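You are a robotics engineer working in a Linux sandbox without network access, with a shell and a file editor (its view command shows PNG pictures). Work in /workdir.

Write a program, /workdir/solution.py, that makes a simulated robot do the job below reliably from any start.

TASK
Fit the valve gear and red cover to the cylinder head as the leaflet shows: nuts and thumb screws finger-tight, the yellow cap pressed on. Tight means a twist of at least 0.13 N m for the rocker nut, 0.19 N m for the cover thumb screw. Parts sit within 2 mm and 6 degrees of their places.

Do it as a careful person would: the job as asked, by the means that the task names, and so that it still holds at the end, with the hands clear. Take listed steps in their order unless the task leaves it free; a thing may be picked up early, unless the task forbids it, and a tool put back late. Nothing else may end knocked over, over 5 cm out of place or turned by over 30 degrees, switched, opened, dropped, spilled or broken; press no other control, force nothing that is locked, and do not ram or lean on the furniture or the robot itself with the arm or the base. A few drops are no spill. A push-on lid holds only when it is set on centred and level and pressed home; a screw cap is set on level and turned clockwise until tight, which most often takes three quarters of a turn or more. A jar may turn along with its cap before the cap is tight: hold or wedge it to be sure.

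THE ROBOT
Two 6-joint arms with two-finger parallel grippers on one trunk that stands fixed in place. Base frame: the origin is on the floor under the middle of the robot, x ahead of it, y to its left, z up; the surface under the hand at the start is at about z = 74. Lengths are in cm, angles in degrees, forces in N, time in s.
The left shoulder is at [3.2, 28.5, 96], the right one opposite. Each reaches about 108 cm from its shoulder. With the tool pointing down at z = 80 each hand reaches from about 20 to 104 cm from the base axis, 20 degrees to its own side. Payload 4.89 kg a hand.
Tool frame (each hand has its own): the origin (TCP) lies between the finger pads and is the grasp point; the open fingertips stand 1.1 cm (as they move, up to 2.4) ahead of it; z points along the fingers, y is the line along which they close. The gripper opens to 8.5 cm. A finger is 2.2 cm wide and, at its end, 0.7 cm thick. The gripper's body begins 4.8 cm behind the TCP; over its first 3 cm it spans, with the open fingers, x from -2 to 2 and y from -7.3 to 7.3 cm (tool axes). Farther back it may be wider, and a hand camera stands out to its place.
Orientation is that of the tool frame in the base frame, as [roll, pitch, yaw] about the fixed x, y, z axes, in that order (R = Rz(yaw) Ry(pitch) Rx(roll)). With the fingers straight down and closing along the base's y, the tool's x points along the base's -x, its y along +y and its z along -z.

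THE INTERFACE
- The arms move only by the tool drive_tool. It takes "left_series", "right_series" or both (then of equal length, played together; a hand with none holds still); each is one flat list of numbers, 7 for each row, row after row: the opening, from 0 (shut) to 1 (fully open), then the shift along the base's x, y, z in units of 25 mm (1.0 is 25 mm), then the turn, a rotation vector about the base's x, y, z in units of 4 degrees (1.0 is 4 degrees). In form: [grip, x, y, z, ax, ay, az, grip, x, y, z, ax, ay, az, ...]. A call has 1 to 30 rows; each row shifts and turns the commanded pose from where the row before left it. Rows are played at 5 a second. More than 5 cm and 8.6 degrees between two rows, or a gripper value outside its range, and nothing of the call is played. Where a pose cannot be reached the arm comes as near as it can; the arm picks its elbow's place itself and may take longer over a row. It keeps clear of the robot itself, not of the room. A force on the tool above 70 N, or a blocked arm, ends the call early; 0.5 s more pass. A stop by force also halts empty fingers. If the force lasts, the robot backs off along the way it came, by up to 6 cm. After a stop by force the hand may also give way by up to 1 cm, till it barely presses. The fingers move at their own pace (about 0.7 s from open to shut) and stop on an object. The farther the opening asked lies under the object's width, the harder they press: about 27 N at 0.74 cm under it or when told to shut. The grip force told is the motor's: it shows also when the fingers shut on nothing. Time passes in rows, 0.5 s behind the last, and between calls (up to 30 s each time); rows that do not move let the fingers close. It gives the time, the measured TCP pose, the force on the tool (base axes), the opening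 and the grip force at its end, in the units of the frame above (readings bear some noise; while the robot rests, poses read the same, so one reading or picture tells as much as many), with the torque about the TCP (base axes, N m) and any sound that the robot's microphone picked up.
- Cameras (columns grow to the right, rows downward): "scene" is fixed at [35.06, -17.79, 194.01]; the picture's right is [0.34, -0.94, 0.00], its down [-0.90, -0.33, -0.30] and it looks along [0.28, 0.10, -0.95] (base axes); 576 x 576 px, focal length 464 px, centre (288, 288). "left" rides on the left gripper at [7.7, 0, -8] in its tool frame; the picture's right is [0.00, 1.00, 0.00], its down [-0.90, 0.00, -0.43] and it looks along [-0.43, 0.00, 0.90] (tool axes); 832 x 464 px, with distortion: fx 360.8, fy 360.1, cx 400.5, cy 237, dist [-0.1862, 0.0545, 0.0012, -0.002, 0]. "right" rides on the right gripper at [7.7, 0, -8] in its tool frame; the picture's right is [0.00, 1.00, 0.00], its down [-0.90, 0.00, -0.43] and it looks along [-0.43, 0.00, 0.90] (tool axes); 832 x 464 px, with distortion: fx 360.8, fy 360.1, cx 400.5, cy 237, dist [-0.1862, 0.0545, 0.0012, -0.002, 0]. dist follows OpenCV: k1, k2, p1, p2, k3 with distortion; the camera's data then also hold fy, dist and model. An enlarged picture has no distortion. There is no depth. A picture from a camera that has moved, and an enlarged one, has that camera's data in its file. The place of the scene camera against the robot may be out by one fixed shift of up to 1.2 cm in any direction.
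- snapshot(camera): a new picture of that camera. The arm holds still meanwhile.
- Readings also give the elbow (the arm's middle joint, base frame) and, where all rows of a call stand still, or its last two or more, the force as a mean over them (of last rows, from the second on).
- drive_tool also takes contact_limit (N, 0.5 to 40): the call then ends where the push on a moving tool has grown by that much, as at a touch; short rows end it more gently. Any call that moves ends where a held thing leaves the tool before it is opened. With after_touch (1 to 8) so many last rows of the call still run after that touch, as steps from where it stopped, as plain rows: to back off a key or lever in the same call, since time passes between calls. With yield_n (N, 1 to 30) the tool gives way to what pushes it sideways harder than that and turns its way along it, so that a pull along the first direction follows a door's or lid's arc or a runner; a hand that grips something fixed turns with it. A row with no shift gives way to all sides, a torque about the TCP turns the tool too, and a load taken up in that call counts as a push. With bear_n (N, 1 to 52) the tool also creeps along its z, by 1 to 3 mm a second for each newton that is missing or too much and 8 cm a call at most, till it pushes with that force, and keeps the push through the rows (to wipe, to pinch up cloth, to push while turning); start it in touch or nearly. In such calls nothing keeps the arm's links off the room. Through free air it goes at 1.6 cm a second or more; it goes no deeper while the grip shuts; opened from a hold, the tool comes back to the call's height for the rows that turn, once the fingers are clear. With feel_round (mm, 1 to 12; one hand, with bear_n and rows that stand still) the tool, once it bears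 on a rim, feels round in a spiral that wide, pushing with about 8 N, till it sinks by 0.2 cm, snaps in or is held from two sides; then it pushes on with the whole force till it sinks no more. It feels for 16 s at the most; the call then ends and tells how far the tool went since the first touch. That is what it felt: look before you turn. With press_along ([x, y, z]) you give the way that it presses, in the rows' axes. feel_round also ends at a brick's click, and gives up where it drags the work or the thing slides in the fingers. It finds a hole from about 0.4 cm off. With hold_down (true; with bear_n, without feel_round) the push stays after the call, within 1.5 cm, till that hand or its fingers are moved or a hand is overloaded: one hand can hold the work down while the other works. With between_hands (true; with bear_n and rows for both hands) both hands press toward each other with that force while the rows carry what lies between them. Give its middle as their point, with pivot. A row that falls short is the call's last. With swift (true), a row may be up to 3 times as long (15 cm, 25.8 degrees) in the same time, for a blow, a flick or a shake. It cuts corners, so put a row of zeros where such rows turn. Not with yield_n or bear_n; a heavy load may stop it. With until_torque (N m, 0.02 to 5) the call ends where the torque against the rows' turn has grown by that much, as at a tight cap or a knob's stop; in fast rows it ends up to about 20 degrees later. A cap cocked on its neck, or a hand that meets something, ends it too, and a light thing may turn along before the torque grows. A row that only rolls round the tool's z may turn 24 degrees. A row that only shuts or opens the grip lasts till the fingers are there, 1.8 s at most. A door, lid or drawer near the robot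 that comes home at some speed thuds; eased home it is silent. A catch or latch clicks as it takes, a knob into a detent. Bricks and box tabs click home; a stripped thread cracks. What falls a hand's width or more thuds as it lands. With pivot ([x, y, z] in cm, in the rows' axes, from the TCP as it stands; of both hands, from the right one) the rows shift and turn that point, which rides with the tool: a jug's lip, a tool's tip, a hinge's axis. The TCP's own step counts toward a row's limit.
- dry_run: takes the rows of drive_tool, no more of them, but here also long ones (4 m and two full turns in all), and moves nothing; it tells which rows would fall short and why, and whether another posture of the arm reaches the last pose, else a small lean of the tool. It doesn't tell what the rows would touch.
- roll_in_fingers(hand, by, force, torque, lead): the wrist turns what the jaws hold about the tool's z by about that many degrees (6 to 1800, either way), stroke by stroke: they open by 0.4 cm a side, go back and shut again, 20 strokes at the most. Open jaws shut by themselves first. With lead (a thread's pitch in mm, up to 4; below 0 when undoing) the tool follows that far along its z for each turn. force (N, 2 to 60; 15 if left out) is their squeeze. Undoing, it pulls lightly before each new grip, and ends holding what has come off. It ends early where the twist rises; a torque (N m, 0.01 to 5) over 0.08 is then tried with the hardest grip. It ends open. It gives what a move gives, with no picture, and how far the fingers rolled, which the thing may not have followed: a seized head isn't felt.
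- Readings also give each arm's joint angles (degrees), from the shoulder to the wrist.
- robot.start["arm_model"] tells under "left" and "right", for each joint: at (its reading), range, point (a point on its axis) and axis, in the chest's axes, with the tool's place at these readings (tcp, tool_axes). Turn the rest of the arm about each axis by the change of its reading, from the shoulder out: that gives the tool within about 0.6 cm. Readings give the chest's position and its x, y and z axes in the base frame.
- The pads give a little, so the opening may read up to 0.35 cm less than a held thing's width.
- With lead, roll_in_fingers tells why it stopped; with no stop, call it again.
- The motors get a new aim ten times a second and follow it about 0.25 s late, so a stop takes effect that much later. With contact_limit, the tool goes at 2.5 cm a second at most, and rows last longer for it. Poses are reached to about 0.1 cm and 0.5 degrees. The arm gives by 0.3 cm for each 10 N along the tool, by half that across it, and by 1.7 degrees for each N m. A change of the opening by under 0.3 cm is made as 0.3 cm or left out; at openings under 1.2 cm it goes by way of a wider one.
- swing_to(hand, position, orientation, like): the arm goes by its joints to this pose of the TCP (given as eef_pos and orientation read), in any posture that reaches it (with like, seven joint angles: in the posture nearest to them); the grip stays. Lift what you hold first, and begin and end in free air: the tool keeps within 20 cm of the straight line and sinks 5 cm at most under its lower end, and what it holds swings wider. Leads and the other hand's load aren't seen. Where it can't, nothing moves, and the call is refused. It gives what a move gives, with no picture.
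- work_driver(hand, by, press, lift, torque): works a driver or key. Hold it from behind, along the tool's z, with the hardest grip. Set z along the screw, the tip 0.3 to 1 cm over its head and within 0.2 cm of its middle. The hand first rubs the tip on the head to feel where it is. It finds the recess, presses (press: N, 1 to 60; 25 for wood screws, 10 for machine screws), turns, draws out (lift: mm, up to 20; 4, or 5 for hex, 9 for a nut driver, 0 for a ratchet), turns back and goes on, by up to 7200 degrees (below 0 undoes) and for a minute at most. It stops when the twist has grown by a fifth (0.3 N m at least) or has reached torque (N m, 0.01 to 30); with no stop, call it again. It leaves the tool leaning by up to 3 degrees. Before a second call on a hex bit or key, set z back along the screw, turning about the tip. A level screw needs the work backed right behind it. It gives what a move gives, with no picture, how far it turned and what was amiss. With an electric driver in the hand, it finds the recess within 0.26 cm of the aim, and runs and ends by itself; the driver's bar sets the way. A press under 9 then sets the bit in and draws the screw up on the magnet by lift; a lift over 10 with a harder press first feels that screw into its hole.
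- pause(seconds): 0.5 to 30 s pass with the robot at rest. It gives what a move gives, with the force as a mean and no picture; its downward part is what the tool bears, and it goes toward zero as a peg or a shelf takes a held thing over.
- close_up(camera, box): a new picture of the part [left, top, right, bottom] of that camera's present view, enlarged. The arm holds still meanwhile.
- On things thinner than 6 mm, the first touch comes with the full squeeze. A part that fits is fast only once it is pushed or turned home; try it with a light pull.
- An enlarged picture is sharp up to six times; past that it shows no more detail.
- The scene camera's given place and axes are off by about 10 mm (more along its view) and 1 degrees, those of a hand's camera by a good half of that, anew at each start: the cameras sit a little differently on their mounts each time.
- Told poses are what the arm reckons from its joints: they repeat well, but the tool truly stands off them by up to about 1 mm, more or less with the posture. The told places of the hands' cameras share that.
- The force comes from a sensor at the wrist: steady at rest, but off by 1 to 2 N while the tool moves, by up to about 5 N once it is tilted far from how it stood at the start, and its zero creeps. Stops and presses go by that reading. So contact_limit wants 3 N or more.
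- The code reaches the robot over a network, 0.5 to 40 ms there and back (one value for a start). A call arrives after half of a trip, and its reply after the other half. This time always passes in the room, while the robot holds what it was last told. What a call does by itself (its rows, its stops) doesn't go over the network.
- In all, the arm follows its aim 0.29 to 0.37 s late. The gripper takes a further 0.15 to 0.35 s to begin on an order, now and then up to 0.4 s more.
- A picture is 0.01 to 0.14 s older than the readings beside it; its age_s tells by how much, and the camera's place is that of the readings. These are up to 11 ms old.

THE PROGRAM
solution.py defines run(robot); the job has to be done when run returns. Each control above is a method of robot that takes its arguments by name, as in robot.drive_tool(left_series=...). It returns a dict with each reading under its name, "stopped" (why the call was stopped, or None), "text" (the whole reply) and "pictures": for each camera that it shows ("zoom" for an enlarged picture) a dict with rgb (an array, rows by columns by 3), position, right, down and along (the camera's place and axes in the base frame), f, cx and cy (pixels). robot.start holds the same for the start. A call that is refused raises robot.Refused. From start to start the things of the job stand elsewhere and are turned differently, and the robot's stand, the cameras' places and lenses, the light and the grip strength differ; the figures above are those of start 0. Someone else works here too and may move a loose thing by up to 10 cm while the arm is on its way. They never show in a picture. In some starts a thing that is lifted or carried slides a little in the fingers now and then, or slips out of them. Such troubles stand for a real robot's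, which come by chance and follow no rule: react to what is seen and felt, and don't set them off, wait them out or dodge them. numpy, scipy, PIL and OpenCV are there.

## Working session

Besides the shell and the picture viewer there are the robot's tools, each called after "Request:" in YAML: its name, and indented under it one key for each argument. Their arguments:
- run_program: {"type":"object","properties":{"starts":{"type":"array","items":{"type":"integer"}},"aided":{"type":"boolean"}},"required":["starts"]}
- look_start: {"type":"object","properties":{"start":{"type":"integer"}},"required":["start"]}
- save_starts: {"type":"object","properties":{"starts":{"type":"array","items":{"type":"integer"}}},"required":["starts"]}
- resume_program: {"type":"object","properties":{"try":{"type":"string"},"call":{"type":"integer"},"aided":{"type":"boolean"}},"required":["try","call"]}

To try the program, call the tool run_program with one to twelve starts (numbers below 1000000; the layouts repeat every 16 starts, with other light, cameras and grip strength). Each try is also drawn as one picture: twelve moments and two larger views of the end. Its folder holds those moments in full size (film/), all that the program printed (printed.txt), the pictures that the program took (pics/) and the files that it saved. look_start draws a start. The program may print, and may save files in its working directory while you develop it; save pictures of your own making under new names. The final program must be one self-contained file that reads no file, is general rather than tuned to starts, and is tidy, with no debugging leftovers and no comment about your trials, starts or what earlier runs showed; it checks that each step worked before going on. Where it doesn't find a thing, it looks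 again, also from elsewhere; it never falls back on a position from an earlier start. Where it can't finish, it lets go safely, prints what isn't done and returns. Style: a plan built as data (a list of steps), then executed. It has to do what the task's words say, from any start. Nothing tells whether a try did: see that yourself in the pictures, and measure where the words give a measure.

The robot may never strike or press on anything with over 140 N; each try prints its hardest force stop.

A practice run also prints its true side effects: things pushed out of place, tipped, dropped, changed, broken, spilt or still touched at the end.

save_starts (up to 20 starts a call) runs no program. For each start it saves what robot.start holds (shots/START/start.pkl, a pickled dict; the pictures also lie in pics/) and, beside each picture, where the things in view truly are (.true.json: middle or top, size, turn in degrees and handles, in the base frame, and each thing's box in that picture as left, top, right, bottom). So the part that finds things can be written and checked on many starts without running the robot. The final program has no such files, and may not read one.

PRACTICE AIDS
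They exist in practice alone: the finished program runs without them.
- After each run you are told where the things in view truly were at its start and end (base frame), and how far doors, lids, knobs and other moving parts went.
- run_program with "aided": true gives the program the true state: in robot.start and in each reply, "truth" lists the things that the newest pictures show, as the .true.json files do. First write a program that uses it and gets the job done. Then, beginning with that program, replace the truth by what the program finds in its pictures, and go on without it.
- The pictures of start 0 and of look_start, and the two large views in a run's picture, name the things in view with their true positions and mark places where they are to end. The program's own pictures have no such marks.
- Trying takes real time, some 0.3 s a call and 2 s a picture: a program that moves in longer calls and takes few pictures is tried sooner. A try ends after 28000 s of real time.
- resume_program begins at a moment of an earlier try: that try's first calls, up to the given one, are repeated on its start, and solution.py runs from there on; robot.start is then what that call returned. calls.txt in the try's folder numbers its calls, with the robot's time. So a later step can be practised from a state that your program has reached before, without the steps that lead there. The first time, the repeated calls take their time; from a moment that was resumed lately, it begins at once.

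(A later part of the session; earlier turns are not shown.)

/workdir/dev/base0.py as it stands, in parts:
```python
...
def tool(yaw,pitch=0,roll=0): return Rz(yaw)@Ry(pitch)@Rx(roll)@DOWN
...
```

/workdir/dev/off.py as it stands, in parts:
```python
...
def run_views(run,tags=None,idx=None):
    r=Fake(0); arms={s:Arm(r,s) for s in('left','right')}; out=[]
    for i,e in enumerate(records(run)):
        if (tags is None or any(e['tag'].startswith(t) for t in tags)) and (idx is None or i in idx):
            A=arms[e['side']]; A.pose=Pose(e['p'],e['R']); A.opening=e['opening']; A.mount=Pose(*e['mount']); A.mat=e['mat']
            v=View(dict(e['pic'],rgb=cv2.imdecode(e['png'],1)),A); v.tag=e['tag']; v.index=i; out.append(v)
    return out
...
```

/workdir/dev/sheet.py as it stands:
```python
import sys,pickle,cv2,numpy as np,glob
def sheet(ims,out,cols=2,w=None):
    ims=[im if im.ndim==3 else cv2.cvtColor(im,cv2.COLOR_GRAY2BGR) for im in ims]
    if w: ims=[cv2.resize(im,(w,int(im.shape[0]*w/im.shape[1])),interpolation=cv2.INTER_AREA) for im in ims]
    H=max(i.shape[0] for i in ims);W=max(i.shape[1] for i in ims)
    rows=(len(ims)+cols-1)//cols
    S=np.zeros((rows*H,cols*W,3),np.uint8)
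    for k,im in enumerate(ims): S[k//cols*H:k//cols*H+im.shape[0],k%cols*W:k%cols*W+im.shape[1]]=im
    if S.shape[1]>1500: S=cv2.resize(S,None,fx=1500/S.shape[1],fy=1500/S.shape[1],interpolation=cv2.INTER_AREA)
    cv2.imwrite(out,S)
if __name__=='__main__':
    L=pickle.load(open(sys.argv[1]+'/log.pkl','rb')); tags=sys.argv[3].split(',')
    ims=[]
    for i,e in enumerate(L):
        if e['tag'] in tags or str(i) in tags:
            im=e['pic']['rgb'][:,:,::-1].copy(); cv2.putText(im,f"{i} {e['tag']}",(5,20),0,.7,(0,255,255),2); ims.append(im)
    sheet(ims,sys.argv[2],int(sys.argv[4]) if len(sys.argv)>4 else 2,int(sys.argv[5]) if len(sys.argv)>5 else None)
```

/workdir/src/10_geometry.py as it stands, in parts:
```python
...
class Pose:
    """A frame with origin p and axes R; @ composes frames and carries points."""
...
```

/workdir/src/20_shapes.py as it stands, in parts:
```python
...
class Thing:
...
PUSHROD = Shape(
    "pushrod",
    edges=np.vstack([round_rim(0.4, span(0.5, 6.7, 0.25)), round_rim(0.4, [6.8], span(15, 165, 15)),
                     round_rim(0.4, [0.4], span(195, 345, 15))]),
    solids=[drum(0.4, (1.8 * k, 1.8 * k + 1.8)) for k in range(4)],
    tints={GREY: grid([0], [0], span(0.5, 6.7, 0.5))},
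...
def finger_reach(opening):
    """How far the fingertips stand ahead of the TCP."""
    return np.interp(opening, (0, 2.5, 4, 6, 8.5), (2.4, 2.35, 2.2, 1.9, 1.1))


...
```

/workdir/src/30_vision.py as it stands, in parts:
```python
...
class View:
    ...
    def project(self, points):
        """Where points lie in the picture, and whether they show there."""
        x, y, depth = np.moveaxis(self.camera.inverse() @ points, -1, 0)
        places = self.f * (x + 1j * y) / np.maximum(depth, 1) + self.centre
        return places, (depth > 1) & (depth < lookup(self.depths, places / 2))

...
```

Request:
run_program:
  starts: [32,35,37,38,40,41,42,43,44,45,46,47]
  aided: true

```text
start 32: the program crashed; ended at 301 s after 171 calls; force stops 0; side effects: none; picture: runs/021_start32/film.png
truly, at the start (base frame, cm): pushrod middle [76.8, 33.3, 78.2], turned -93.0 degrees; rocker arm middle [55.7, 18.4, 74.7], turned -96.0 degrees; pivot collar middle [68.5, 24.1, 74.5], turned -125.0 degrees; pushrod middle [76.7, 29.3, 78.2], turned -93.0 degrees; rocker arm middle [48.4, 29.0, 74.7], turned 115.0 degrees; pivot collar middle [50.9, 11.9, 74.5], turned -174.0 degrees; pushrod middle [76.5, 25.3, 78.2], turned -93.0 degrees; rocker arm middle [63.9, 11.0, 74.7], turned 118.0 degrees; pivot collar middle [57.5, 23.6, 74.5], turned 109.0 degrees; pushrod middle [76.3, 21.4, 78.2], turned -93.0 degrees; rocker arm middle [89.3, 30.7, 74.7], turned 53.0 degrees; pivot collar middle [55.5, -11.2, 74.5], turned -17.0 degrees; rocker cover middle [85.2, -47.6, 78.9], turned 143.0 degrees; rocker nut middle [77.0, -14.4, 74.7], turned 40.0 degrees; rocker nut middle [64.8, -45.9, 74.7], turned 138.0 degrees; rocker nut middle [57.6, -21.3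, 74.7], turned -16.0 degrees
truly, at the end (base frame, cm): pushrod middle [76.8, 33.3, 78.2], turned -93.0 degrees; rocker arm middle [55.7, 18.4, 74.7], turned -96.0 degrees; pivot collar middle [68.5, 24.1, 74.5], turned -125.0 degrees; pushrod middle [76.7, 29.3, 78.2], turned -93.0 degrees; rocker arm middle [48.4, 29.0, 74.7], turned 115.0 degrees; pivot collar middle [50.9, 11.9, 74.5], turned -174.0 degrees; pushrod middle [76.5, 25.3, 78.2], turned -93.0 degrees; rocker arm middle [63.9, 11.0, 74.7], turned 118.0 degrees; pivot collar middle [57.5, 23.6, 74.5], turned 109.0 degrees; pushrod middle [64.3, -15.2, 79.0], turned -92.0 degrees; rocker arm middle [89.3, 30.7, 74.7], turned 53.0 degrees; pivot collar middle [55.5, -11.2, 74.5], turned -17.0 degrees; rocker cover middle [85.2, -47.6, 78.9], turned 143.0 degrees; rocker nut middle [77.0, -14.4, 74.7], turned 40.0 degrees; rocker nut middle [64.8, -45.9, 74.7], turned 138.0 degrees; rocker nut middle [57.6, -21.3, 74.7], turned -16.0 degrees
(survey c138 v40 lacks ) [0 c138 v40]   slide pushrod 43 [-0.39  0.05  0.01] [  1.  -14.1   0.1]
  slide pushrod 44 [ 0.6  -0.02 -0.  ] [-0.6 12.2 -0.1]
  slide pushrod 46 [-0.07  0.01  0.02] [-0.4 -8.9 -0. ]
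  slide pushrod 48 [ 0.13 -0.01  0.03] [0.3 8.  0. ]
inspect ushrod [0.03 0.02] 0.0 [0.15 1.  ]
Traceback (most recent call last):
  File "solution.py", line 1674, in run
    else: _run(robot)
          ~~~~^^^^^^^
  File "solution.py", line 1583, in run
    fitter.carry_out(steps[0])
    ~~~~~~~~~~~~~~~~^^^^^^^^^^
  File "solution.py", line 1655, in _w
    k=next(i for i,s in enumerate(PLAN) if s is step); _save(self,k)
                                                       ~~~~~^^^^^^^^
  File "solution.py", line 1651, in _save
    with open(f'state_{k:02d}.pkl','wb') as f: _P(f,protocol=4).dump((fitter,k,NC[0]))
                                               ~~~~~~~~~~~~~~~~~~~~~^^^^^^^^^^^^^^^^^^
_pickle.PicklingError: Can't pickle <function Fitter.leave at 0x7eff04359ee0>: import of module '<run_path>' failed

start 35: the program crashed; ended at 283 s after 161 calls; force stops 0; side effects: none; picture: runs/021_start35/film.png
truly, at the start (base frame, cm): pushrod middle [63.2, 38.1, 78.2], turned -78.0 degrees; rocker arm middle [44.4, 7.7, 74.7], turned 78.0 degrees; pivot collar middle [68.2, 5.8, 74.5], turned -74.0 degrees; pushrod middle [64.0, 34.2, 78.2], turned -78.0 degrees; rocker arm middle [39.6, 16.9, 74.7], turned 103.0 degrees; pivot collar middle [52.1, 34.4, 74.5], turned 105.0 degrees; pushrod middle [64.9, 30.3, 78.2], turned -78.0 degrees; rocker arm middle [76.8, 35.0, 74.7], turned 108.0 degrees; pivot collar middle [46.5, 2.3, 74.5], turned -151.0 degrees; pushrod middle [65.7, 26.3, 78.2], turned -78.0 degrees; rocker arm middle [39.0, -0.1, 74.7], turned 75.0 degrees; pivot collar middle [55.4, 24.8, 74.5], turned 29.0 degrees; rocker cover middle [58.7, -31.9, 78.9], turned -3.0 degrees; rocker nut middle [49.1, -21.2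, 74.7], turned -89.0 degrees; rocker nut middle [41.5, -9.2, 74.7], turned 158.0 degrees; rocker nut middle [44.6, -16.5, 74.7], turned 51.0 degrees
truly, at the end (base frame, cm): pushrod middle [63.2, 38.1, 78.2], turned -78.0 degrees; rocker arm middle [44.4, 7.7, 74.7], turned 78.0 degrees; pivot collar middle [68.2, 5.8, 74.5], turned -74.0 degrees; pushrod middle [64.0, 34.2, 78.2], turned -78.0 degrees; rocker arm middle [39.6, 16.9, 74.7], turned 103.0 degrees; pivot collar middle [52.1, 34.4, 74.5], turned 105.0 degrees; pushrod middle [64.9, 30.3, 78.2], turned -78.0 degrees; rocker arm middle [76.8, 35.0, 74.7], turned 108.0 degrees; pivot collar middle [46.5, 2.3, 74.5], turned -151.0 degrees; pushrod middle [54.2, -10.2, 79.0], turned -90.0 degrees; rocker arm middle [39.0, -0.1, 74.7], turned 75.0 degrees; pivot collar middle [55.4, 24.8, 74.5], turned 29.0 degrees; rocker cover middle [58.7, -31.9, 78.9], turned -3.0 degrees; rocker nut middle [49.1, -21.2, 74.7], turned -89.0 degrees; rocker nut middle [41.5, -9.2, 74.7], turned 158.0 degrees; rocker nut middle [44.6, -16.5, 74.7], turned 51.0 degrees
(survey c129 v40 lacks ) [0 c129 v40]   slide pushrod 43 [ 0.39  0.01 -0.01] [-0.5  3.8  0. ]
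  slide pushrod 44 [-0.6  -0.02 -0.  ] [ 0.3 -1.8 -0. ]
  slide pushrod 46 [-0.31 -0.   -0.01] [-0.1  3.2  0. ]
inspect ushrod [-0.11 -0.03] 0.0 [0.15 1.  ]
Traceback (most recent call last):
  File "solution.py", line 1674, in run
    else: _run(robot)
          ~~~~^^^^^^^
  File "solution.py", line 1583, in run
    fitter.carry_out(steps[0])
    ~~~~~~~~~~~~~~~~^^^^^^^^^^
  File "solution.py", line 1655, in _w
    k=next(i for i,s in enumerate(PLAN) if s is step); _save(self,k)
                                                       ~~~~~^^^^^^^^
  File "solution.py", line 1651, in _save
    with open(f'state_{k:02d}.pkl','wb') as f: _P(f,protocol=4).dump((fitter,k,NC[0]))
                                               ~~~~~~~~~~~~~~~~~~~~~^^^^^^^^^^^^^^^^^^
_pickle.PicklingError: Can't pickle <function Fitter.leave at 0x7f7883611ee0>: import of module '<run_path>' failed

start 37: the program crashed; ended at 291 s after 169 calls; force stops 0; side effects: none; picture: runs/021_start37/film.png
truly, at the start (base frame, cm): pushrod middle [68.0, 31.0, 78.2], turned -90.0 degrees; rocker arm middle [78.8, 28.6, 74.7], turned 146.0 degrees; pivot collar middle [62.0, 34.4, 74.5], turned 51.0 degrees; pushrod middle [68.0, 27.0, 78.2], turned -90.0 degrees; rocker arm middle [40.1, 11.0, 74.7], turned -78.0 degrees; pivot collar middle [48.1, 11.1, 74.5], turned 171.0 degrees; pushrod middle [68.0, 23.0, 78.2], turned -90.0 degrees; rocker arm middle [49.5, 36.4, 74.7], turned 33.0 degrees; pivot collar middle [46.3, -4.4, 74.5], turned 135.0 degrees; pushrod middle [68.0, 19.0, 78.2], turned -90.0 degrees; rocker arm middle [43.8, 26.3, 74.7], turned -12.0 degrees; pivot collar middle [38.6, 35.3, 74.5], turned -138.0 degrees; rocker cover middle [63.2,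 -46.5, 78.9], turned 4.0 degrees; rocker nut middle [68.3, -4.1, 74.7], turned -23.0 degrees; rocker nut middle [45.3, 5.5, 74.7], turned -11.0 degrees; rocker nut middle [45.7, -22.7, 74.7], turned 18.0 degrees
truly, at the end (base frame, cm): pushrod middle [68.0, 31.0, 78.2], turned -90.0 degrees; rocker arm middle [78.8, 28.6, 74.7], turned 146.0 degrees; pivot collar middle [62.0, 34.4, 74.5], turned 51.0 degrees; pushrod middle [68.0, 27.0, 78.2], turned -90.0 degrees; rocker arm middle [40.1, 11.0, 74.7], turned -78.0 degrees; pivot collar middle [48.1, 11.1, 74.5], turned 171.0 degrees; pushrod middle [68.0, 23.0, 78.2], turned -90.0 degrees; rocker arm middle [49.5, 36.4, 74.7], turned 33.0 degrees; pivot collar middle [46.3, -4.4, 74.5], turned 135.0 degrees; pushrod middle [54.2, -15.2, 79.0], turned -90.0 degrees; rocker arm middle [43.8, 26.3, 74.7], turned -12.0 degrees; pivot collar middle [38.6, 35.3, 74.5], turned -138.0 degrees; rocker cover middle [63.2, -46.5, 78.9], turned 4.0 degrees; rocker nut middle [68.3, -4.1, 74.7], turned -23.0 degrees; rocker nut middle [45.3, 5.5, 74.7], turned -11.0 degrees; rocker nut middle [45.7, -22.7, 74.7], turned 18.0 degrees
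(survey c135 v40 lacks ) [0 c135 v40]   slide pushrod 43 [-0.49  0.    0.  ] [  0.4 -15.1   0.1]
  slide pushrod 44 [ 0.59  0.   -0.01] [-0.4  8.  -0.1]
  slide pushrod 46 [0.23 0.02 0.02] [-0.1  5.3 -0. ]
inspect ushrod [-0.22  0.13] 0.0 [0.16 1.  ]
Traceback (most recent call last):
  File "solution.py", line 1674, in run
    else: _run(robot)
          ~~~~^^^^^^^
  File "solution.py", line 1583, in run
    fitter.carry_out(steps[0])
    ~~~~~~~~~~~~~~~~^^^^^^^^^^
  File "solution.py", line 1655, in _w
    k=next(i for i,s in enumerate(PLAN) if s is step); _save(self,k)
                                                       ~~~~~^^^^^^^^
  File "solution.py", line 1651, in _save
    with open(f'state_{k:02d}.pkl','wb') as f: _P(f,protocol=4).dump((fitter,k,NC[0]))
                                               ~~~~~~~~~~~~~~~~~~~~~^^^^^^^^^^^^^^^^^^
_pickle.PicklingError: Can't pickle <function Fitter.leave at 0x7fdf31e69ee0>: import of module '<run_path>' failed

start 38: the program ran to its end; ended at 509 s after 257 calls; force stops 0; side effects: none; picture: runs/021_start38/film.png
truly, at the start (base frame, cm): pushrod middle [70.7, 28.8, 78.2], turned -86.0 degrees; rocker arm middle [53.9, 32.9, 74.7], turned 76.0 degrees; pivot collar middle [66.3, 38.4, 74.5], turned 166.0 degrees; pushrod middle [71.0, 24.8, 78.2], turned -86.0 degrees; rocker arm middle [61.4, 17.2, 74.7], turned -108.0 degrees; pivot collar middle [43.4, -9.7, 74.5], turned 47.0 degrees; pushrod middle [71.3, 20.8, 78.2], turned -86.0 degrees; rocker arm middle [77.5, -9.0, 74.7], turned -157.0 degrees; pivot collar middle [51.3, -4.6, 74.5], turned 14.0 degrees; pushrod middle [71.6, 16.8, 78.2], turned -86.0 degrees; rocker arm middle [50.7, 17.5, 74.7], turned -2.0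 degrees; pivot collar middle [72.1, -4.1, 74.5], turned 7.0 degrees; rocker cover middle [64.3, -36.0, 78.9], turned 1.0 degrees; rocker nut middle [54.1, 10.6, 74.7], turned 54.0 degrees; rocker nut middle [78.6, -30.4, 74.7], turned -132.0 degrees; rocker nut middle [49.9, -34.8, 74.7], turned -101.0 degrees
truly, at the end (base frame, cm): pushrod middle [70.7, 28.8, 78.2], turned -86.0 degrees; rocker arm middle [53.9, 32.9, 74.7], turned 76.0 degrees; pivot collar middle [66.3, 38.4, 74.5], turned 166.0 degrees; pushrod middle [71.0, 24.8, 78.2], turned -86.0 degrees; rocker arm middle [61.4, 17.2, 74.7], turned -108.0 degrees; pivot collar middle [43.4, -9.7, 74.5], turned 47.0 degrees; pushrod middle [71.3, 20.8, 78.2], turned -86.0 degrees; rocker arm middle [77.5, -9.0, 74.7], turned -157.0 degrees; pivot collar middle [51.3, -4.6, 74.5], turned 14.0 degrees; pushrod middle [59.4, -14.9, 80.5], turned 125.0 degrees; rocker arm middle [50.7, 17.5, 74.7], turned -2.0 degrees; pivot collar middle [72.1, -4.1, 74.5], turned 7.0 degrees; rocker cover middle [64.3, -36.0, 78.9], turned 1.0 degrees; rocker nut middle [54.1, 10.6, 74.7], turned 54.0 degrees; rocker nut middle [78.6, -30.4, 74.7], turned -132.0 degrees; rocker nut middle [49.9, -34.8, 74.7], turned -101.0 degrees
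(survey c131 v39 lacks collar) (survey c186 v55 lacks ) [0 c186 v55]   slide pushrod 58 [ 0.41 -0.02  0.01] [-0.   4.5  0. ]
  slide pushrod 59 [-0.08  0.02  0.01] [-0.1 -7.4  0. ]
  slide pushrod 61 [-0.16  0.02  0.03] [-0.6 -8.8 -0.1]
  slide pushrod 65 [ 0.6  -0.04  0.  ] [ 0.5 11.3  0.1]
  slide pushrod 67 [ 0.31 -0.01  0.01] [-0.2  6.7  0. ]
Trying again: the pushrod does not go into its place.
Trying again: there is no room to put the pushrod down.
Trying again: there is no room to put the pushrod down.
Trying again: there is no room to put the pushrod down.
Trying again: there is no room to put the pushrod down.
Trying again: there is no room to put the pushrod down.
Trying again: there is no room to put the pushrod down.
Trying again: there is no room to put the pushrod down.
Trying again: there is no room to put the pushrod down.
Trying again: there is no room to put the pushrod down.
Stopped: the pushrod took too many tries. Not fitted: pushrod, pushrod, pushrod, pushrod, rocker, rocker, rocker, rocker, collar, collar, collar, collar, nut, nut, nut, nut, cover, thumb screw, thumb screw, cap.

start 40: the program ran to its end; ended at 370 s after 206 calls; force stops 0; side effects: none; picture: runs/021_start40/film.png
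truly, at the start (base frame, cm): pushrod middle [75.8, 34.8, 78.2], turned -84.0 degrees; rocker arm middle [81.6, 3.8, 74.7], turned 166.0 degrees; pivot collar middle [53.3, 4.6, 74.5], turned -126.0 degrees; pushrod middle [76.2, 30.9, 78.2], turned -84.0 degrees; rocker arm middle [50.1, -8.8, 74.7], turned 138.0 degrees; pivot collar middle [67.7, 22.3, 74.5], turned 91.0 degrees; pushrod middle [76.6, 26.9, 78.2], turned -84.0 degrees; rocker arm middle [60.0, 24.3, 74.7], turned 37.0 degrees; pivot collar middle [90.6, 37.7, 74.5], turned 160.0 degrees; pushrod middle [77.0, 22.9, 78.2], turned -84.0 degrees; rocker arm middle [49.3, 25.8, 74.7], turned 119.0 degrees; pivot collar middle [61.9, 34.4, 74.5], turned 68.0 degrees; rocker cover middle [78.7, -39.2, 78.9], turned 107.0 degrees; rocker nut middle [62.6, -46.2, 74.7], turned 145.0 degrees; rocker nut middle [56.6, -49.0, 74.7], turned 77.0 degrees; rocker nut middle [52.1, -22.7, 74.7], turned -72.0 degrees
truly, at the end (base frame, cm): pushrod middle [75.8, 34.8, 78.2], turned -84.0 degrees; rocker arm middle [81.6, 3.8, 74.7], turned 166.0 degrees; pivot collar middle [53.3, 4.6, 74.5], turned -126.0 degrees; pushrod middle [76.2, 30.9, 78.2], turned -84.0 degrees; rocker arm middle [50.1, -8.8, 74.7], turned 138.0 degrees; pivot collar middle [67.7, 22.3, 74.5], turned 91.0 degrees; pushrod middle [76.6, 26.9, 78.2], turned -84.0 degrees; rocker arm middle [60.0, 24.3, 74.7], turned 37.0 degrees; pivot collar middle [90.6, 37.7, 74.5], turned 160.0 degrees; pushrod middle [63.5, -11.4, 82.4], turned 163.0 degrees; rocker arm middle [49.3, 25.8, 74.7], turned 119.0 degrees; pivot collar middle [61.9, 34.4, 74.5], turned 68.0 degrees; rocker cover middle [78.7, -39.2, 78.9], turned 107.0 degrees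; rocker nut middle [62.6, -46.2, 74.7], turned 145.0 degrees; rocker nut middle [56.6, -49.0, 74.7], turned 77.0 degrees; rocker nut middle [52.1, -22.7, 74.7], turned -72.0 degrees
(survey c132 v39 lacks ) [0 c132 v39]   slide pushrod 42 [ 0.38  0.   -0.01] [-0.7  3.9  0. ]
  slide pushrod 43 [-0.08  0.02  0.02] [ 0.5 -6.6 -0. ]
  slide pushrod 45 [-0.06 -0.02  0.03] [-0.4 -8.9 -0. ]
  slide pushrod 49 [0.62 0.01 0.01] [-0.4 12.2 -0. ]
  slide pushrod 51 [ 0.41 -0.03  0.  ] [-0.8  3.9  0. ]
  slide pushrod 53 [ 0.39  0.01 -0.  ] [  0.5 -11.5   0. ]
  slide pushrod 55 [ 0.5  -0.01  0.  ] [ 0.  -7.7  0. ]
Trying again: the pushrod does not go into its place.
Trying again: there is no room to put the pushrod down.
Trying again: there is no room to put the pushrod down.
Trying again: there is no room to put the pushrod down.
Trying again: there is no room to put the pushrod down.
Trying again: there is no room to put the pushrod down.
Trying again: there is no room to put the pushrod down.
Trying again: there is no room to put the pushrod down.
Trying again: there is no room to put the pushrod down.
Trying again: there is no room to put the pushrod down.
Stopped: the pushrod took too many tries. Not fitted: pushrod, pushrod, pushrod, pushrod, rocker, rocker, rocker, rocker, collar, collar, collar, collar, nut, nut, nut, nut, cover, thumb screw, thumb screw, cap.

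start 41: the program crashed; ended at 285 s after 156 calls; force stops 0; side effects: none; picture: runs/021_start41/film.png
truly, at the start (base frame, cm): pushrod middle [76.5, 39.1, 78.2], turned -90.0 degrees; rocker arm middle [56.6, 35.1, 74.7], turned 114.0 degrees; pivot collar middle [63.3, 28.5, 74.5], turned 131.0 degrees; pushrod middle [76.5, 35.1, 78.2], turned -90.0 degrees; rocker arm middle [81.7, 5.1, 74.7], turned 1.0 degrees; pivot collar middle [67.9, 27.4, 74.5], turned 21.0 degrees; pushrod middle [76.5, 31.1, 78.2], turned -90.0 degrees; rocker arm middle [55.0, 16.1, 74.7], turned 103.0 degrees; pivot collar middle [54.0, 9.5, 74.5], turned 150.0 degrees; pushrod middle [76.5, 27.1, 78.2], turned -90.0 degrees; rocker arm middle [55.4, -5.0, 74.7], turned 145.0 degrees; pivot collar middle [83.3, 12.8, 74.5], turned 100.0 degrees; rocker cover middle [77.3, -31.0, 78.9], turned 151.0 degrees; rocker nut middle [59.1, -12.3, 74.7], turned 39.0 degrees; rocker nut middle [49.6, -9.1, 74.7], turned -19.0 degrees; rocker nut middle [81.1, -1.7, 74.7], turned 148.0 degrees
truly, at the end (base frame, cm): pushrod middle [76.5, 39.1, 78.2], turned -90.0 degrees; rocker arm middle [56.6, 35.1, 74.7], turned 114.0 degrees; pivot collar middle [63.3, 28.5, 74.5], turned 131.0 degrees; pushrod middle [76.5, 35.1, 78.2], turned -90.0 degrees; rocker arm middle [81.7, 5.1, 74.7], turned 1.0 degrees; pivot collar middle [67.9, 27.4, 74.5], turned 21.0 degrees; pushrod middle [76.5, 31.1, 78.2], turned -90.0 degrees; rocker arm middle [55.0, 16.1, 74.7], turned 103.0 degrees; pivot collar middle [54.0, 9.5, 74.5], turned 150.0 degrees; pushrod middle [64.2, -5.2, 79.0], turned -91.0 degrees; rocker arm middle [55.4, -5.0, 74.7], turned 145.0 degrees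; pivot collar middle [83.3, 12.8, 74.5], turned 100.0 degrees; rocker cover middle [77.3, -31.0, 78.9], turned 151.0 degrees; rocker nut middle [59.1, -12.3, 74.7], turned 39.0 degrees; rocker nut middle [49.6, -9.1, 74.7], turned -19.0 degrees; rocker nut middle [81.1, -1.7, 74.7], turned 148.0 degrees
(survey c129 v39 lacks ) [0 c129 v39]   slide pushrod 42 [ 0.41 -0.02  0.01] [ 0.   3.9 -0. ]
  slide pushrod 43 [-0.19  0.02  0.01] [-0.1 -6.4  0. ]
inspect ushrod [-0.1   0.11] 0.0 [0.18 1.  ]
Traceback (most recent call last):
  File "solution.py", line 1674, in run
    else: _run(robot)
          ~~~~^^^^^^^
  File "solution.py", line 1583, in run
    fitter.carry_out(steps[0])
    ~~~~~~~~~~~~~~~~^^^^^^^^^^
  File "solution.py", line 1655, in _w
    k=next(i for i,s in enumerate(PLAN) if s is step); _save(self,k)
                                                       ~~~~~^^^^^^^^
  File "solution.py", line 1651, in _save
    with open(f'state_{k:02d}.pkl','wb') as f: _P(f,protocol=4).dump((fitter,k,NC[0]))
                                               ~~~~~~~~~~~~~~~~~~~~~^^^^^^^^^^^^^^^^^^
_pickle.PicklingError: Can't pickle <function Fitter.leave at 0x7fcbeaafdee0>: import of module '<run_path>' failed

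start 42: the program ran to its end; ended at 373 s after 191 calls; force stops 0; side effects: none; picture: runs/021_start42/film.png
truly, at the start (base frame, cm): pushrod middle [83.4, 33.7, 78.2], turned -93.0 degrees; rocker arm middle [67.2, 12.2, 74.7], turned 87.0 degrees; pivot collar middle [53.2, 5.9, 74.5], turned 22.0 degrees; pushrod middle [83.2, 29.7, 78.2], turned -93.0 degrees; rocker arm middle [58.3, 25.9, 74.7], turned 103.0 degrees; pivot collar middle [67.1, 22.4, 74.5], turned -95.0 degrees; pushrod middle [83.0, 25.7, 78.2], turned -93.0 degrees; rocker arm middle [87.2, -16.9, 74.7], turned 39.0 degrees; pivot collar middle [76.1, 21.7, 74.5], turned 51.0 degrees; pushrod middle [82.8, 21.7, 78.2], turned -93.0 degrees; rocker arm middle [103.8, 21.4, 74.7], turned -51.0 degrees; pivot collar middle [84.2, -4.9, 74.5], turned 27.0 degrees; rocker cover middle [83.1, -39.2, 78.9], turned 169.0 degrees; rocker nut middle [62.1, -22.7, 74.7], turned 48.0 degrees; rocker nut middle [57.9, -29.2, 74.7], turned -34.0 degrees; rocker nut middle [63.9, -32.3, 74.7], turned 111.0 degrees
truly, at the end (base frame, cm): pushrod middle [83.4, 33.7, 78.2], turned -93.0 degrees; rocker arm middle [67.2, 12.2, 74.7], turned 87.0 degrees; pivot collar middle [53.2, 5.9, 74.5], turned 22.0 degrees; pushrod middle [83.2, 29.7, 78.2], turned -93.0 degrees; rocker arm middle [58.3, 25.9, 74.7], turned 103.0 degrees; pivot collar middle [67.1, 22.4, 74.5], turned -95.0 degrees; pushrod middle [83.0, 25.7, 78.2], turned -93.0 degrees; rocker arm middle [87.2, -16.9, 74.7], turned 39.0 degrees; pivot collar middle [76.1, 21.7, 74.5], turned 51.0 degrees; pushrod middle [69.0, -13.5, 80.5], turned -74.0 degrees; rocker arm middle [103.8, 21.4, 74.7], turned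 -51.0 degrees; pivot collar middle [84.2, -4.9, 74.5], turned 27.0 degrees; rocker cover middle [83.1, -39.2, 78.9], turned 169.0 degrees; rocker nut middle [62.1, -22.7, 74.7], turned 48.0 degrees; rocker nut middle [57.9, -29.2, 74.7], turned -34.0 degrees; rocker nut middle [63.9, -32.3, 74.7], turned 111.0 degrees
(survey c119 v35 lacks ) [0 c119 v35]   slide pushrod 38 [-0.5   0.03 -0.  ] [-0.6 -8.8 -0. ]
  slide pushrod 39 [ 0.6  -0.01 -0.  ] [-0.1 -1.  -0. ]
  slide pushrod 41 [ 0.23 -0.02  0.02] [0.5 6.8 0.1]
  slide pushrod 43 [-0.14  0.01  0.04] [ 0.4 -6.6  0. ]
  slide pushrod 45 [ 0.59 -0.02 -0.  ] [ 0.1 10.   0. ]
  slide pushrod 47 [ 0.29 -0.02 -0.  ] [-0.5  7.4  0. ]
  slide pushrod 51 [-0.19  0.02  0.01] [ 0.3 14.4 -0.1]
Trying again: the pushrod does not go into its place.
Trying again: there is no room to put the pushrod down.
Trying again: there is no room to put the pushrod down.
Trying again: there is no room to put the pushrod down.
Trying again: there is no room to put the pushrod down.
Trying again: there is no room to put the pushrod down.
Trying again: there is no room to put the pushrod down.
Trying again: there is no room to put the pushrod down.
Trying again: there is no room to put the pushrod down.
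Trying again: there is no room to put the pushrod down.
Stopped: the pushrod took too many tries. Not fitted: pushrod, pushrod, pushrod, pushrod, rocker, rocker, rocker, rocker, collar, collar, collar, collar, nut, nut, nut, nut, cover, thumb screw, thumb screw, cap.

start 43: the program crashed; ended at 285 s after 161 calls; force stops 0; side effects: none; picture: runs/021_start43/film.png
truly, at the start (base frame, cm): pushrod middle [86.5, 35.3, 78.2], turned -95.0 degrees; rocker arm middle [64.7, 19.7, 74.7], turned 41.0 degrees; pivot collar middle [94.6, 37.4, 74.5], turned 169.0 degrees; pushrod middle [86.1, 31.4, 78.2], turned -95.0 degrees; rocker arm middle [56.2, 4.1, 74.7], turned -91.0 degrees; pivot collar middle [78.2, 14.4, 74.5], turned -117.0 degrees; pushrod middle [85.7, 27.4, 78.2], turned -95.0 degrees; rocker arm middle [88.4, 3.9, 74.7], turned 37.0 degrees; pivot collar middle [72.6, 24.9, 74.5], turned -48.0 degrees; pushrod middle [85.4, 23.4, 78.2], turned -95.0 degrees; rocker arm middle [54.5, -3.7, 74.7], turned -128.0 degrees; pivot collar middle [62.4, 33.6, 74.5], turned -35.0 degrees; rocker cover middle [84.4, -42.0, 78.9], turned 4.0 degrees; rocker nut middle [83.8, -17.6, 74.7], turned -137.0 degrees; rocker nut middle [62.3, -41.5, 74.7], turned 14.0 degrees; rocker nut middle [53.1, -32.8, 74.7], turned -22.0 degrees
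truly, at the end (base frame, cm): pushrod middle [86.5, 35.3, 78.2], turned -95.0 degrees; rocker arm middle [64.7, 19.7, 74.7], turned 41.0 degrees; pivot collar middle [94.6, 37.4, 74.5], turned 169.0 degrees; pushrod middle [86.1, 31.4, 78.2], turned -95.0 degrees; rocker arm middle [56.2, 4.1, 74.7], turned -91.0 degrees; pivot collar middle [78.2, 14.4, 74.5], turned -117.0 degrees; pushrod middle [85.7, 27.4, 78.2], turned -95.0 degrees; rocker arm middle [88.4, 3.9, 74.7], turned 37.0 degrees; pivot collar middle [72.6, 24.9, 74.5], turned -48.0 degrees; pushrod middle [69.2, -10.3, 79.0], turned 91.0 degrees; rocker arm middle [54.5, -3.7, 74.7], turned -128.0 degrees; pivot collar middle [62.4, 33.6, 74.5], turned -35.0 degrees; rocker cover middle [84.4, -42.0, 78.9], turned 4.0 degrees; rocker nut middle [83.8, -17.6, 74.7], turned -137.0 degrees; rocker nut middle [62.3, -41.5, 74.7], turned 14.0 degrees; rocker nut middle [53.1, -32.8, 74.7], turned -22.0 degrees
(survey c128 v37 lacks ) [0 c128 v37]   slide pushrod 40 [0.11 0.03 0.01] [ -0.9 -14.   -0.1]
  slide pushrod 41 [ 0.19 -0.05 -0.  ] [1.5 9.9 0.2]
inspect ushrod [-0.11  0.21] 0.0 [0.22 1.  ]
Traceback (most recent call last):
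  File "solution.py", line 1674, in run
    else: _run(robot)
          ~~~~^^^^^^^
  File "solution.py", line 1583, in run
    fitter.carry_out(steps[0])
    ~~~~~~~~~~~~~~~~^^^^^^^^^^
  File "solution.py", line 1655, in _w
    k=next(i for i,s in enumerate(PLAN) if s is step); _save(self,k)
                                                       ~~~~~^^^^^^^^
  File "solution.py", line 1651, in _save
    with open(f'state_{k:02d}.pkl','wb') as f: _P(f,protocol=4).dump((fitter,k,NC[0]))
                                               ~~~~~~~~~~~~~~~~~~~~~^^^^^^^^^^^^^^^^^^
_pickle.PicklingError: Can't pickle <function Fitter.leave at 0x7f42c2cf9ee0>: import of module '<run_path>' failed

start 44: the program ran to its end; ended at 378 s after 200 calls; force stops 0; side effects: none; picture: runs/021_start44/film.png
truly, at the start (base frame, cm): pushrod middle [86.8, 38.4, 78.2], turned -86.0 degrees; rocker arm middle [65.9, 25.9, 74.7], turned 60.0 degrees; pivot collar middle [60.7, 18.2, 74.5], turned -91.0 degrees; pushrod middle [87.1, 34.4, 78.2], turned -86.0 degrees; rocker arm middle [85.1, 7.4, 74.7], turned 6.0 degrees; pivot collar middle [51.9, 13.7, 74.5], turned -95.0 degrees; pushrod middle [87.4, 30.4, 78.2], turned -86.0 degrees; rocker arm middle [68.2, 39.3, 74.7], turned -19.0 degrees; pivot collar middle [55.1, -7.1, 74.5], turned -79.0 degrees; pushrod middle [87.7, 26.5, 78.2], turned -86.0 degrees; rocker arm middle [79.7, 17.5, 74.7], turned 16.0 degrees; pivot collar middle [66.0, 19.8, 74.5], turned 82.0 degrees; rocker cover middle [81.5, -32.9, 78.9], turned 89.0 degrees; rocker nut middle [69.5, -39.4, 74.7], turned 153.0 degrees; rocker nut middle [54.6, -39.5, 74.7], turned 80.0 degrees; rocker nut middle [70.7, -32.9, 74.7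], turned 178.0 degrees
truly, at the end (base frame, cm): pushrod middle [86.8, 38.4, 78.2], turned -86.0 degrees; rocker arm middle [65.9, 25.9, 74.7], turned 60.0 degrees; pivot collar middle [60.7, 18.2, 74.5], turned -91.0 degrees; pushrod middle [87.1, 34.4, 78.2], turned -86.0 degrees; rocker arm middle [85.1, 7.4, 74.7], turned 6.0 degrees; pivot collar middle [51.9, 13.7, 74.5], turned -95.0 degrees; pushrod middle [87.4, 30.4, 78.2], turned -86.0 degrees; rocker arm middle [68.2, 39.3, 74.7], turned -19.0 degrees; pivot collar middle [55.1, -7.1, 74.5], turned -79.0 degrees; pushrod middle [69.2, -10.2, 79.0], turned 170.0 degrees; rocker arm middle [79.7, 17.5, 74.7], turned 16.0 degrees; pivot collar middle [66.0, 19.8, 74.5], turned 82.0 degrees; rocker cover middle [81.5, -32.9, 78.9], turned 89.0 degrees; rocker nut middle [69.5, -39.4, 74.7], turned 153.0 degrees; rocker nut middle [54.6, -39.5, 74.7], turned 80.0 degrees; rocker nut middle [70.7, -32.9, 74.7], turned 178.0 degrees
(survey c126 v37 lacks ) [0 c126 v37]   slide pushrod 40 [-0.49  0.    0.01] [  0.4 -12.7   0. ]
  slide pushrod 41 [0.61 0.01 0.01] [-0.3 11.5 -0. ]
  slide pushrod 43 [0.05 0.01 0.04] [ -0.6 -11.7  -0.1]
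  slide pushrod 47 [ 0.62 -0.02  0.02] [0.7 6.7 0.1]
  slide pushrod 49 [ 0.5  -0.06 -0.  ] [-0.7  2.7 -0.1]
  slide pushrod 51 [0.4  0.01 0.  ] [-0.7  2.6 -0. ]
  slide pushrod 53 [-0.51 -0.02 -0.  ] [ 0.7 -3.3  0. ]
Trying again: the pushrod does not go into its place.
Trying again: there is no room to put the pushrod down.
Trying again: there is no room to put the pushrod down.
Trying again: there is no room to put the pushrod down.
Trying again: there is no room to put the pushrod down.
Trying again: there is no room to put the pushrod down.
Trying again: there is no room to put the pushrod down.
Trying again: there is no room to put the pushrod down.
Trying again: there is no room to put the pushrod down.
Trying again: there is no room to put the pushrod down.
Stopped: the pushrod took too many tries. Not fitted: pushrod, pushrod, pushrod, pushrod, rocker, rocker, rocker, rocker, collar, collar, collar, collar, nut, nut, nut, nut, cover, thumb screw, thumb screw, cap.

start 45: the program crashed; ended at 287 s after 167 calls; force stops 0; side effects: none; picture: runs/021_start45/film.png
truly, at the start (base frame, cm): pushrod middle [78.0, 31.0, 78.2], turned -90.0 degrees; rocker arm middle [64.9, 30.4, 74.7], turned 112.0 degrees; pivot collar middle [53.9, 20.9, 74.5], turned -173.0 degrees; pushrod middle [78.0, 27.0, 78.2], turned -90.0 degrees; rocker arm middle [53.0, 1.3, 74.7], turned -175.0 degrees; pivot collar middle [65.0, 24.6, 74.5], turned -57.0 degrees; pushrod middle [78.0, 23.0, 78.2], turned -90.0 degrees; rocker arm middle [88.3, 21.2, 74.7], turned -132.0 degrees; pivot collar middle [47.1, 7.8, 74.5], turned 149.0 degrees; pushrod middle [78.0, 19.0, 78.2], turned -90.0 degrees; rocker arm middle [59.4, 14.2, 74.7], turned 99.0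 degrees; pivot collar middle [54.5, -11.5, 74.5], turned 151.0 degrees; rocker cover middle [78.7, -47.7, 78.9], turned -165.0 degrees; rocker nut middle [88.4, -30.5, 74.7], turned 52.0 degrees; rocker nut middle [56.4, -20.1, 74.7], turned -110.0 degrees; rocker nut middle [55.5, -41.9, 74.7], turned -140.0 degrees
truly, at the end (base frame, cm): pushrod middle [78.0, 31.0, 78.2], turned -90.0 degrees; rocker arm middle [64.9, 30.4, 74.7], turned 112.0 degrees; pivot collar middle [53.9, 20.9, 74.5], turned -173.0 degrees; pushrod middle [78.0, 27.0, 78.2], turned -90.0 degrees; rocker arm middle [53.0, 1.3, 74.7], turned -175.0 degrees; pivot collar middle [65.0, 24.6, 74.5], turned -57.0 degrees; pushrod middle [78.0, 23.0, 78.2], turned -90.0 degrees; rocker arm middle [88.3, 21.2, 74.7], turned -132.0 degrees; pivot collar middle [47.1, 7.8, 74.5], turned 149.0 degrees; pushrod middle [64.2, -15.2, 79.0], turned -90.0 degrees; rocker arm middle [59.4, 14.2, 74.7], turned 99.0 degrees; pivot collar middle [54.5, -11.5, 74.5], turned 151.0 degrees; rocker cover middle [78.7, -47.7, 78.9], turned -165.0 degrees; rocker nut middle [88.4, -30.5, 74.7], turned 52.0 degrees; rocker nut middle [56.4, -20.1, 74.7], turned -110.0 degrees; rocker nut middle [55.5, -41.9, 74.7], turned -140.0 degrees
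(survey c139 v39 lacks ) [0 c139 v39]   slide pushrod 42 [ 0.27  0.02 -0.03] [-0.3  6.4  0. ]
  slide pushrod 43 [-0.01 -0.01 -0.01] [ 0.2 -7.4 -0. ]
inspect ushrod [-0.2   0.03] 0.0 [0.14 1.  ]
Traceback (most recent call last):
  File "solution.py", line 1674, in run
    else: _run(robot)
          ~~~~^^^^^^^
  File "solution.py", line 1583, in run
    fitter.carry_out(steps[0])
    ~~~~~~~~~~~~~~~~^^^^^^^^^^
  File "solution.py", line 1655, in _w
    k=next(i for i,s in enumerate(PLAN) if s is step); _save(self,k)
                                                       ~~~~~^^^^^^^^
  File "solution.py", line 1651, in _save
    with open(f'state_{k:02d}.pkl','wb') as f: _P(f,protocol=4).dump((fitter,k,NC[0]))
                                               ~~~~~~~~~~~~~~~~~~~~~^^^^^^^^^^^^^^^^^^
_pickle.PicklingError: Can't pickle <function Fitter.leave at 0x7fabb97cdee0>: import of module '<run_path>' failed

start 46: the program crashed; ended at 293 s after 171 calls; force stops 0; side effects: none; picture: runs/021_start46/film.png
truly, at the start (base frame, cm): pushrod middle [73.0, 36.0, 78.2], turned -90.0 degrees; rocker arm middle [89.8, 38.7, 74.7], turned -5.0 degrees; pivot collar middle [73.3, 5.4, 74.5], turned 16.0 degrees; pushrod middle [73.0, 32.0, 78.2], turned -90.0 degrees; rocker arm middle [52.6, 18.0, 74.7], turned 74.0 degrees; pivot collar middle [50.5, 28.9, 74.5], turned 63.0 degrees; pushrod middle [73.0, 28.0, 78.2], turned -90.0 degrees; rocker arm middle [49.4, 0.9, 74.7], turned 126.0 degrees; pivot collar middle [64.1, 35.7, 74.5], turned -138.0 degrees; pushrod middle [73.0, 24.0, 78.2], turned -90.0 degrees; rocker arm middle [85.6, 29.2, 74.7], turned 37.0 degrees; pivot collar middle [44.9, -8.4, 74.5], turned -117.0 degrees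; rocker cover middle [69.2, -39.6, 78.9], turned 148.0 degrees; rocker nut middle [55.9, -23.8, 74.7], turned 59.0 degrees; rocker nut middle [46.5, -14.9, 74.7], turned 131.0 degrees; rocker nut middle [72.2, -10.4, 74.7], turned -178.0 degrees
truly, at the end (base frame, cm): pushrod middle [73.0, 36.0, 78.2], turned -90.0 degrees; rocker arm middle [89.8, 38.7, 74.7], turned -5.0 degrees; pivot collar middle [73.3, 5.4, 74.5], turned 16.0 degrees; pushrod middle [73.0, 32.0, 78.2], turned -90.0 degrees; rocker arm middle [52.6, 18.0, 74.7], turned 74.0 degrees; pushrod middle [73.0, 28.0, 78.2], turned -90.0 degrees; rocker arm middle [49.4, 0.9, 74.7], turned 126.0 degrees; pivot collar middle [64.1, 35.7, 74.5], turned -138.0 degrees; pushrod middle [59.2, -10.2, 79.0], turned -90.0 degrees; rocker arm middle [85.6, 29.2, 74.7], turned 37.0 degrees; pivot collar middle [44.9, -8.4, 74.5], turned -117.0 degrees; rocker cover middle [69.2, -39.6, 78.9], turned 148.0 degrees; rocker nut middle [55.9, -23.8, 74.7], turned 59.0 degrees; rocker nut middle [46.5, -14.9, 74.7], turned 131.0 degrees; rocker nut middle [72.2, -10.4, 74.7], turned -178.0 degrees; rocker nut middle [47.0, -23.9, 74.7], turned -55.0 degrees
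(survey c137 v40 lacks ) [0 c137 v40]   slide pushrod 43 [ 0.27 -0.02 -0.02] [ 0.3  5.3 -0. ]
  slide pushrod 44 [-0.6   0.02  0.  ] [-0.2 -1.6  0. ]
  slide pushrod 46 [-0.49 -0.    0.01] [-0.1  5.   0. ]
  slide pushrod 48 [ 0.3 -0.  -0. ] [-0.2 -3.1  0. ]
inspect ushrod [-0.02 -0.04] 0.0 [0.16 1.  ]
Traceback (most recent call last):
  File "solution.py", line 1674, in run
    else: _run(robot)
          ~~~~^^^^^^^
  File "solution.py", line 1583, in run
    fitter.carry_out(steps[0])
    ~~~~~~~~~~~~~~~~^^^^^^^^^^
  File "solution.py", line 1655, in _w
    k=next(i for i,s in enumerate(PLAN) if s is step); _save(self,k)
                                                       ~~~~~^^^^^^^^
  File "solution.py", line 1651, in _save
    with open(f'state_{k:02d}.pkl','wb') as f: _P(f,protocol=4).dump((fitter,k,NC[0]))
                                               ~~~~~~~~~~~~~~~~~~~~~^^^^^^^^^^^^^^^^^^
_pickle.PicklingError: Can't pickle <function Fitter.leave at 0x7fc7ebab9ee0>: import of module '<run_path>' failed

start 47: the program crashed; ended at 269 s after 157 calls; force stops 0; side effects: none; picture: runs/021_start47/film.png
truly, at the start (base frame, cm): pushrod middle [73.0, 26.0, 78.2], turned -90.0 degrees; rocker arm middle [46.7, 1.4, 74.7], turned 8.0 degrees; pivot collar middle [87.6, 26.2, 74.5], turned -19.0 degrees; pushrod middle [73.0, 22.0, 78.2], turned -90.0 degrees; rocker arm middle [43.3, 15.1, 74.7], turned -134.0 degrees; pivot collar middle [56.5, 16.6, 74.5], turned -5.0 degrees; pushrod middle [73.0, 18.0, 78.2], turned -90.0 degrees; rocker arm middle [62.8, 10.2, 74.7], turned 110.0 degrees; pivot collar middle [82.7, 11.9, 74.5], turned -70.0 degrees; pushrod middle [73.0, 14.0, 78.2], turned -90.0 degrees; rocker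 arm middle [64.0, 17.5, 74.7], turned 98.0 degrees; pivot collar middle [48.6, -23.8, 74.5], turned -26.0 degrees; rocker cover middle [66.2, -40.7, 78.9], turned 175.0 degrees; rocker nut middle [52.6, -20.2, 74.7], turned 80.0 degrees; rocker nut middle [54.1, -28.1, 74.7], turned -143.0 degrees; rocker nut middle [49.7, -30.4, 74.7], turned 168.0 degrees
truly, at the end (base frame, cm): pushrod middle [73.0, 26.0, 78.2], turned -90.0 degrees; rocker arm middle [46.7, 1.4, 74.7], turned 8.0 degrees; pivot collar middle [87.6, 26.2, 74.5], turned -19.0 degrees; pushrod middle [73.0, 22.0, 78.2], turned -90.0 degrees; rocker arm middle [43.3, 15.1, 74.7], turned -134.0 degrees; pivot collar middle [56.5, 16.6, 74.5], turned -5.0 degrees; pushrod middle [73.0, 18.0, 78.2], turned -90.0 degrees; rocker arm middle [62.8, 10.2, 74.7], turned 110.0 degrees; pivot collar middle [82.7, 11.9, 74.5], turned -70.0 degrees; pushrod middle [59.3, -20.2, 79.0], turned -136.0 degrees; rocker arm middle [64.0, 17.5, 74.7], turned 98.0 degrees; pivot collar middle [48.6, -23.8, 74.5], turned -26.0 degrees; rocker cover middle [66.2, -40.7, 78.9], turned 175.0 degrees; rocker nut middle [52.6, -20.2, 74.7], turned 80.0 degrees; rocker nut middle [54.1, -28.1, 74.7], turned -143.0 degrees; rocker nut middle [49.7, -30.4, 74.7], turned 168.0 degrees
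(survey c127 v39 lacks ) [0 c127 v39]   slide pushrod 42 [ 0.19  0.02 -0.01] [ 0.8  6.4 -0.2]
  slide pushrod 43 [-0.32 -0.   -0.01] [-0.5 -3.5  0.1]
inspect ushrod [0.16 0.04] 0.0 [0.15 1.  ]
Traceback (most recent call last):
  File "solution.py", line 1674, in run
    else: _run(robot)
          ~~~~^^^^^^^
  File "solution.py", line 1583, in run
    fitter.carry_out(steps[0])
    ~~~~~~~~~~~~~~~~^^^^^^^^^^
  File "solution.py", line 1655, in _w
    k=next(i for i,s in enumerate(PLAN) if s is step); _save(self,k)
                                                       ~~~~~^^^^^^^^
  File "solution.py", line 1651, in _save
    with open(f'state_{k:02d}.pkl','wb') as f: _P(f,protocol=4).dump((fitter,k,NC[0]))
                                               ~~~~~~~~~~~~~~~~~~~~~^^^^^^^^^^^^^^^^^^
_pickle.PicklingError: Can't pickle <function Fitter.leave at 0x7f60e95b9ee0>: import of module '<run_path>' failed
```

```bash
cd /workdir/dev && export OMP_NUM_THREADS=1 OPENBLAS_NUM_THREADS=1 && python v.py 021_start32 43 44 46 48 crop c4 && cp ../view/a.png ../view/b.png && python v.py 021_start32 43 44 46 48 crop raw c4 && python -c "
import cv2,numpy as np
cv2.imwrite('/workdir/view/a.png',np.vstack([cv2.imread('/workdir/view/b.png'),cv2.imread('/workdir/view/a.png')]))"
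```

```text
(no output)
```

View /workdir/view/a.png

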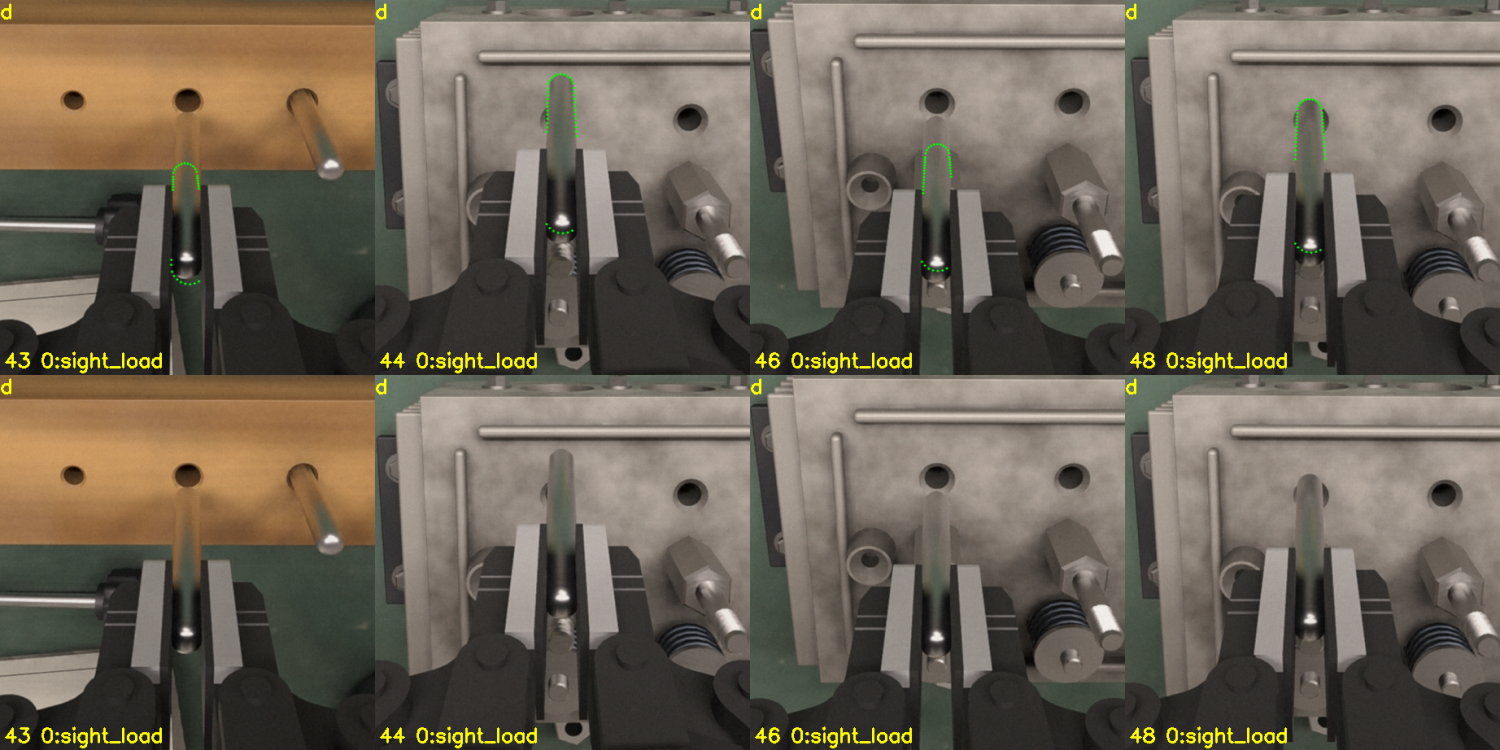

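```bash
cd /workdir/dev && export OMP_NUM_THREADS=1 OPENBLAS_NUM_THREADS=1 && cat > q.py <<'E'
from off import *
data=[]; ims=[]
for d in sorted(glob.glob('/workdir/runs/021_*')):
    run=os.path.basename(d); V=run_views(run,['0:sight_load'])
    for v in V[:3]:
        ax=v.tool.R@Z; pose=v.tool@Pose((0,0,finger_reach(.8)-.9+6.2),np.diag([1.,-1,-1]))
        t=Thing(PUSHROD,pose); data.append((run,v.index))
        u,_=v.project(pose@np.array([[0,0,0.4],[0,0,6.8]])); k=np.abs(u[1]-u[0])/200; e=(u[1]-u[0])/abs(u[1]-u[0])
        g=u[0]+k*e*((np.arange(300)-70)[:,None]-1j*(np.arange(80)-40)[None])
        im=cv2.remap(v.rgb[:,:,::-1].copy(),g.real.astype('f4'),g.imag.astype('f4'),cv2.INTER_CUBIC); im[70,:10]=im[270,:10]=(0,255,0); ims.append(im)
print(v.f,k)
ims+=[ims[0]*0]*(36-len(ims))
cv2.imwrite('/workdir/view/a.png',np.vstack([np.hstack(ims[i:i+18]) for i in (0,18)]))
E
python q.py
```

```text
663.4 0.7666214891737336
```

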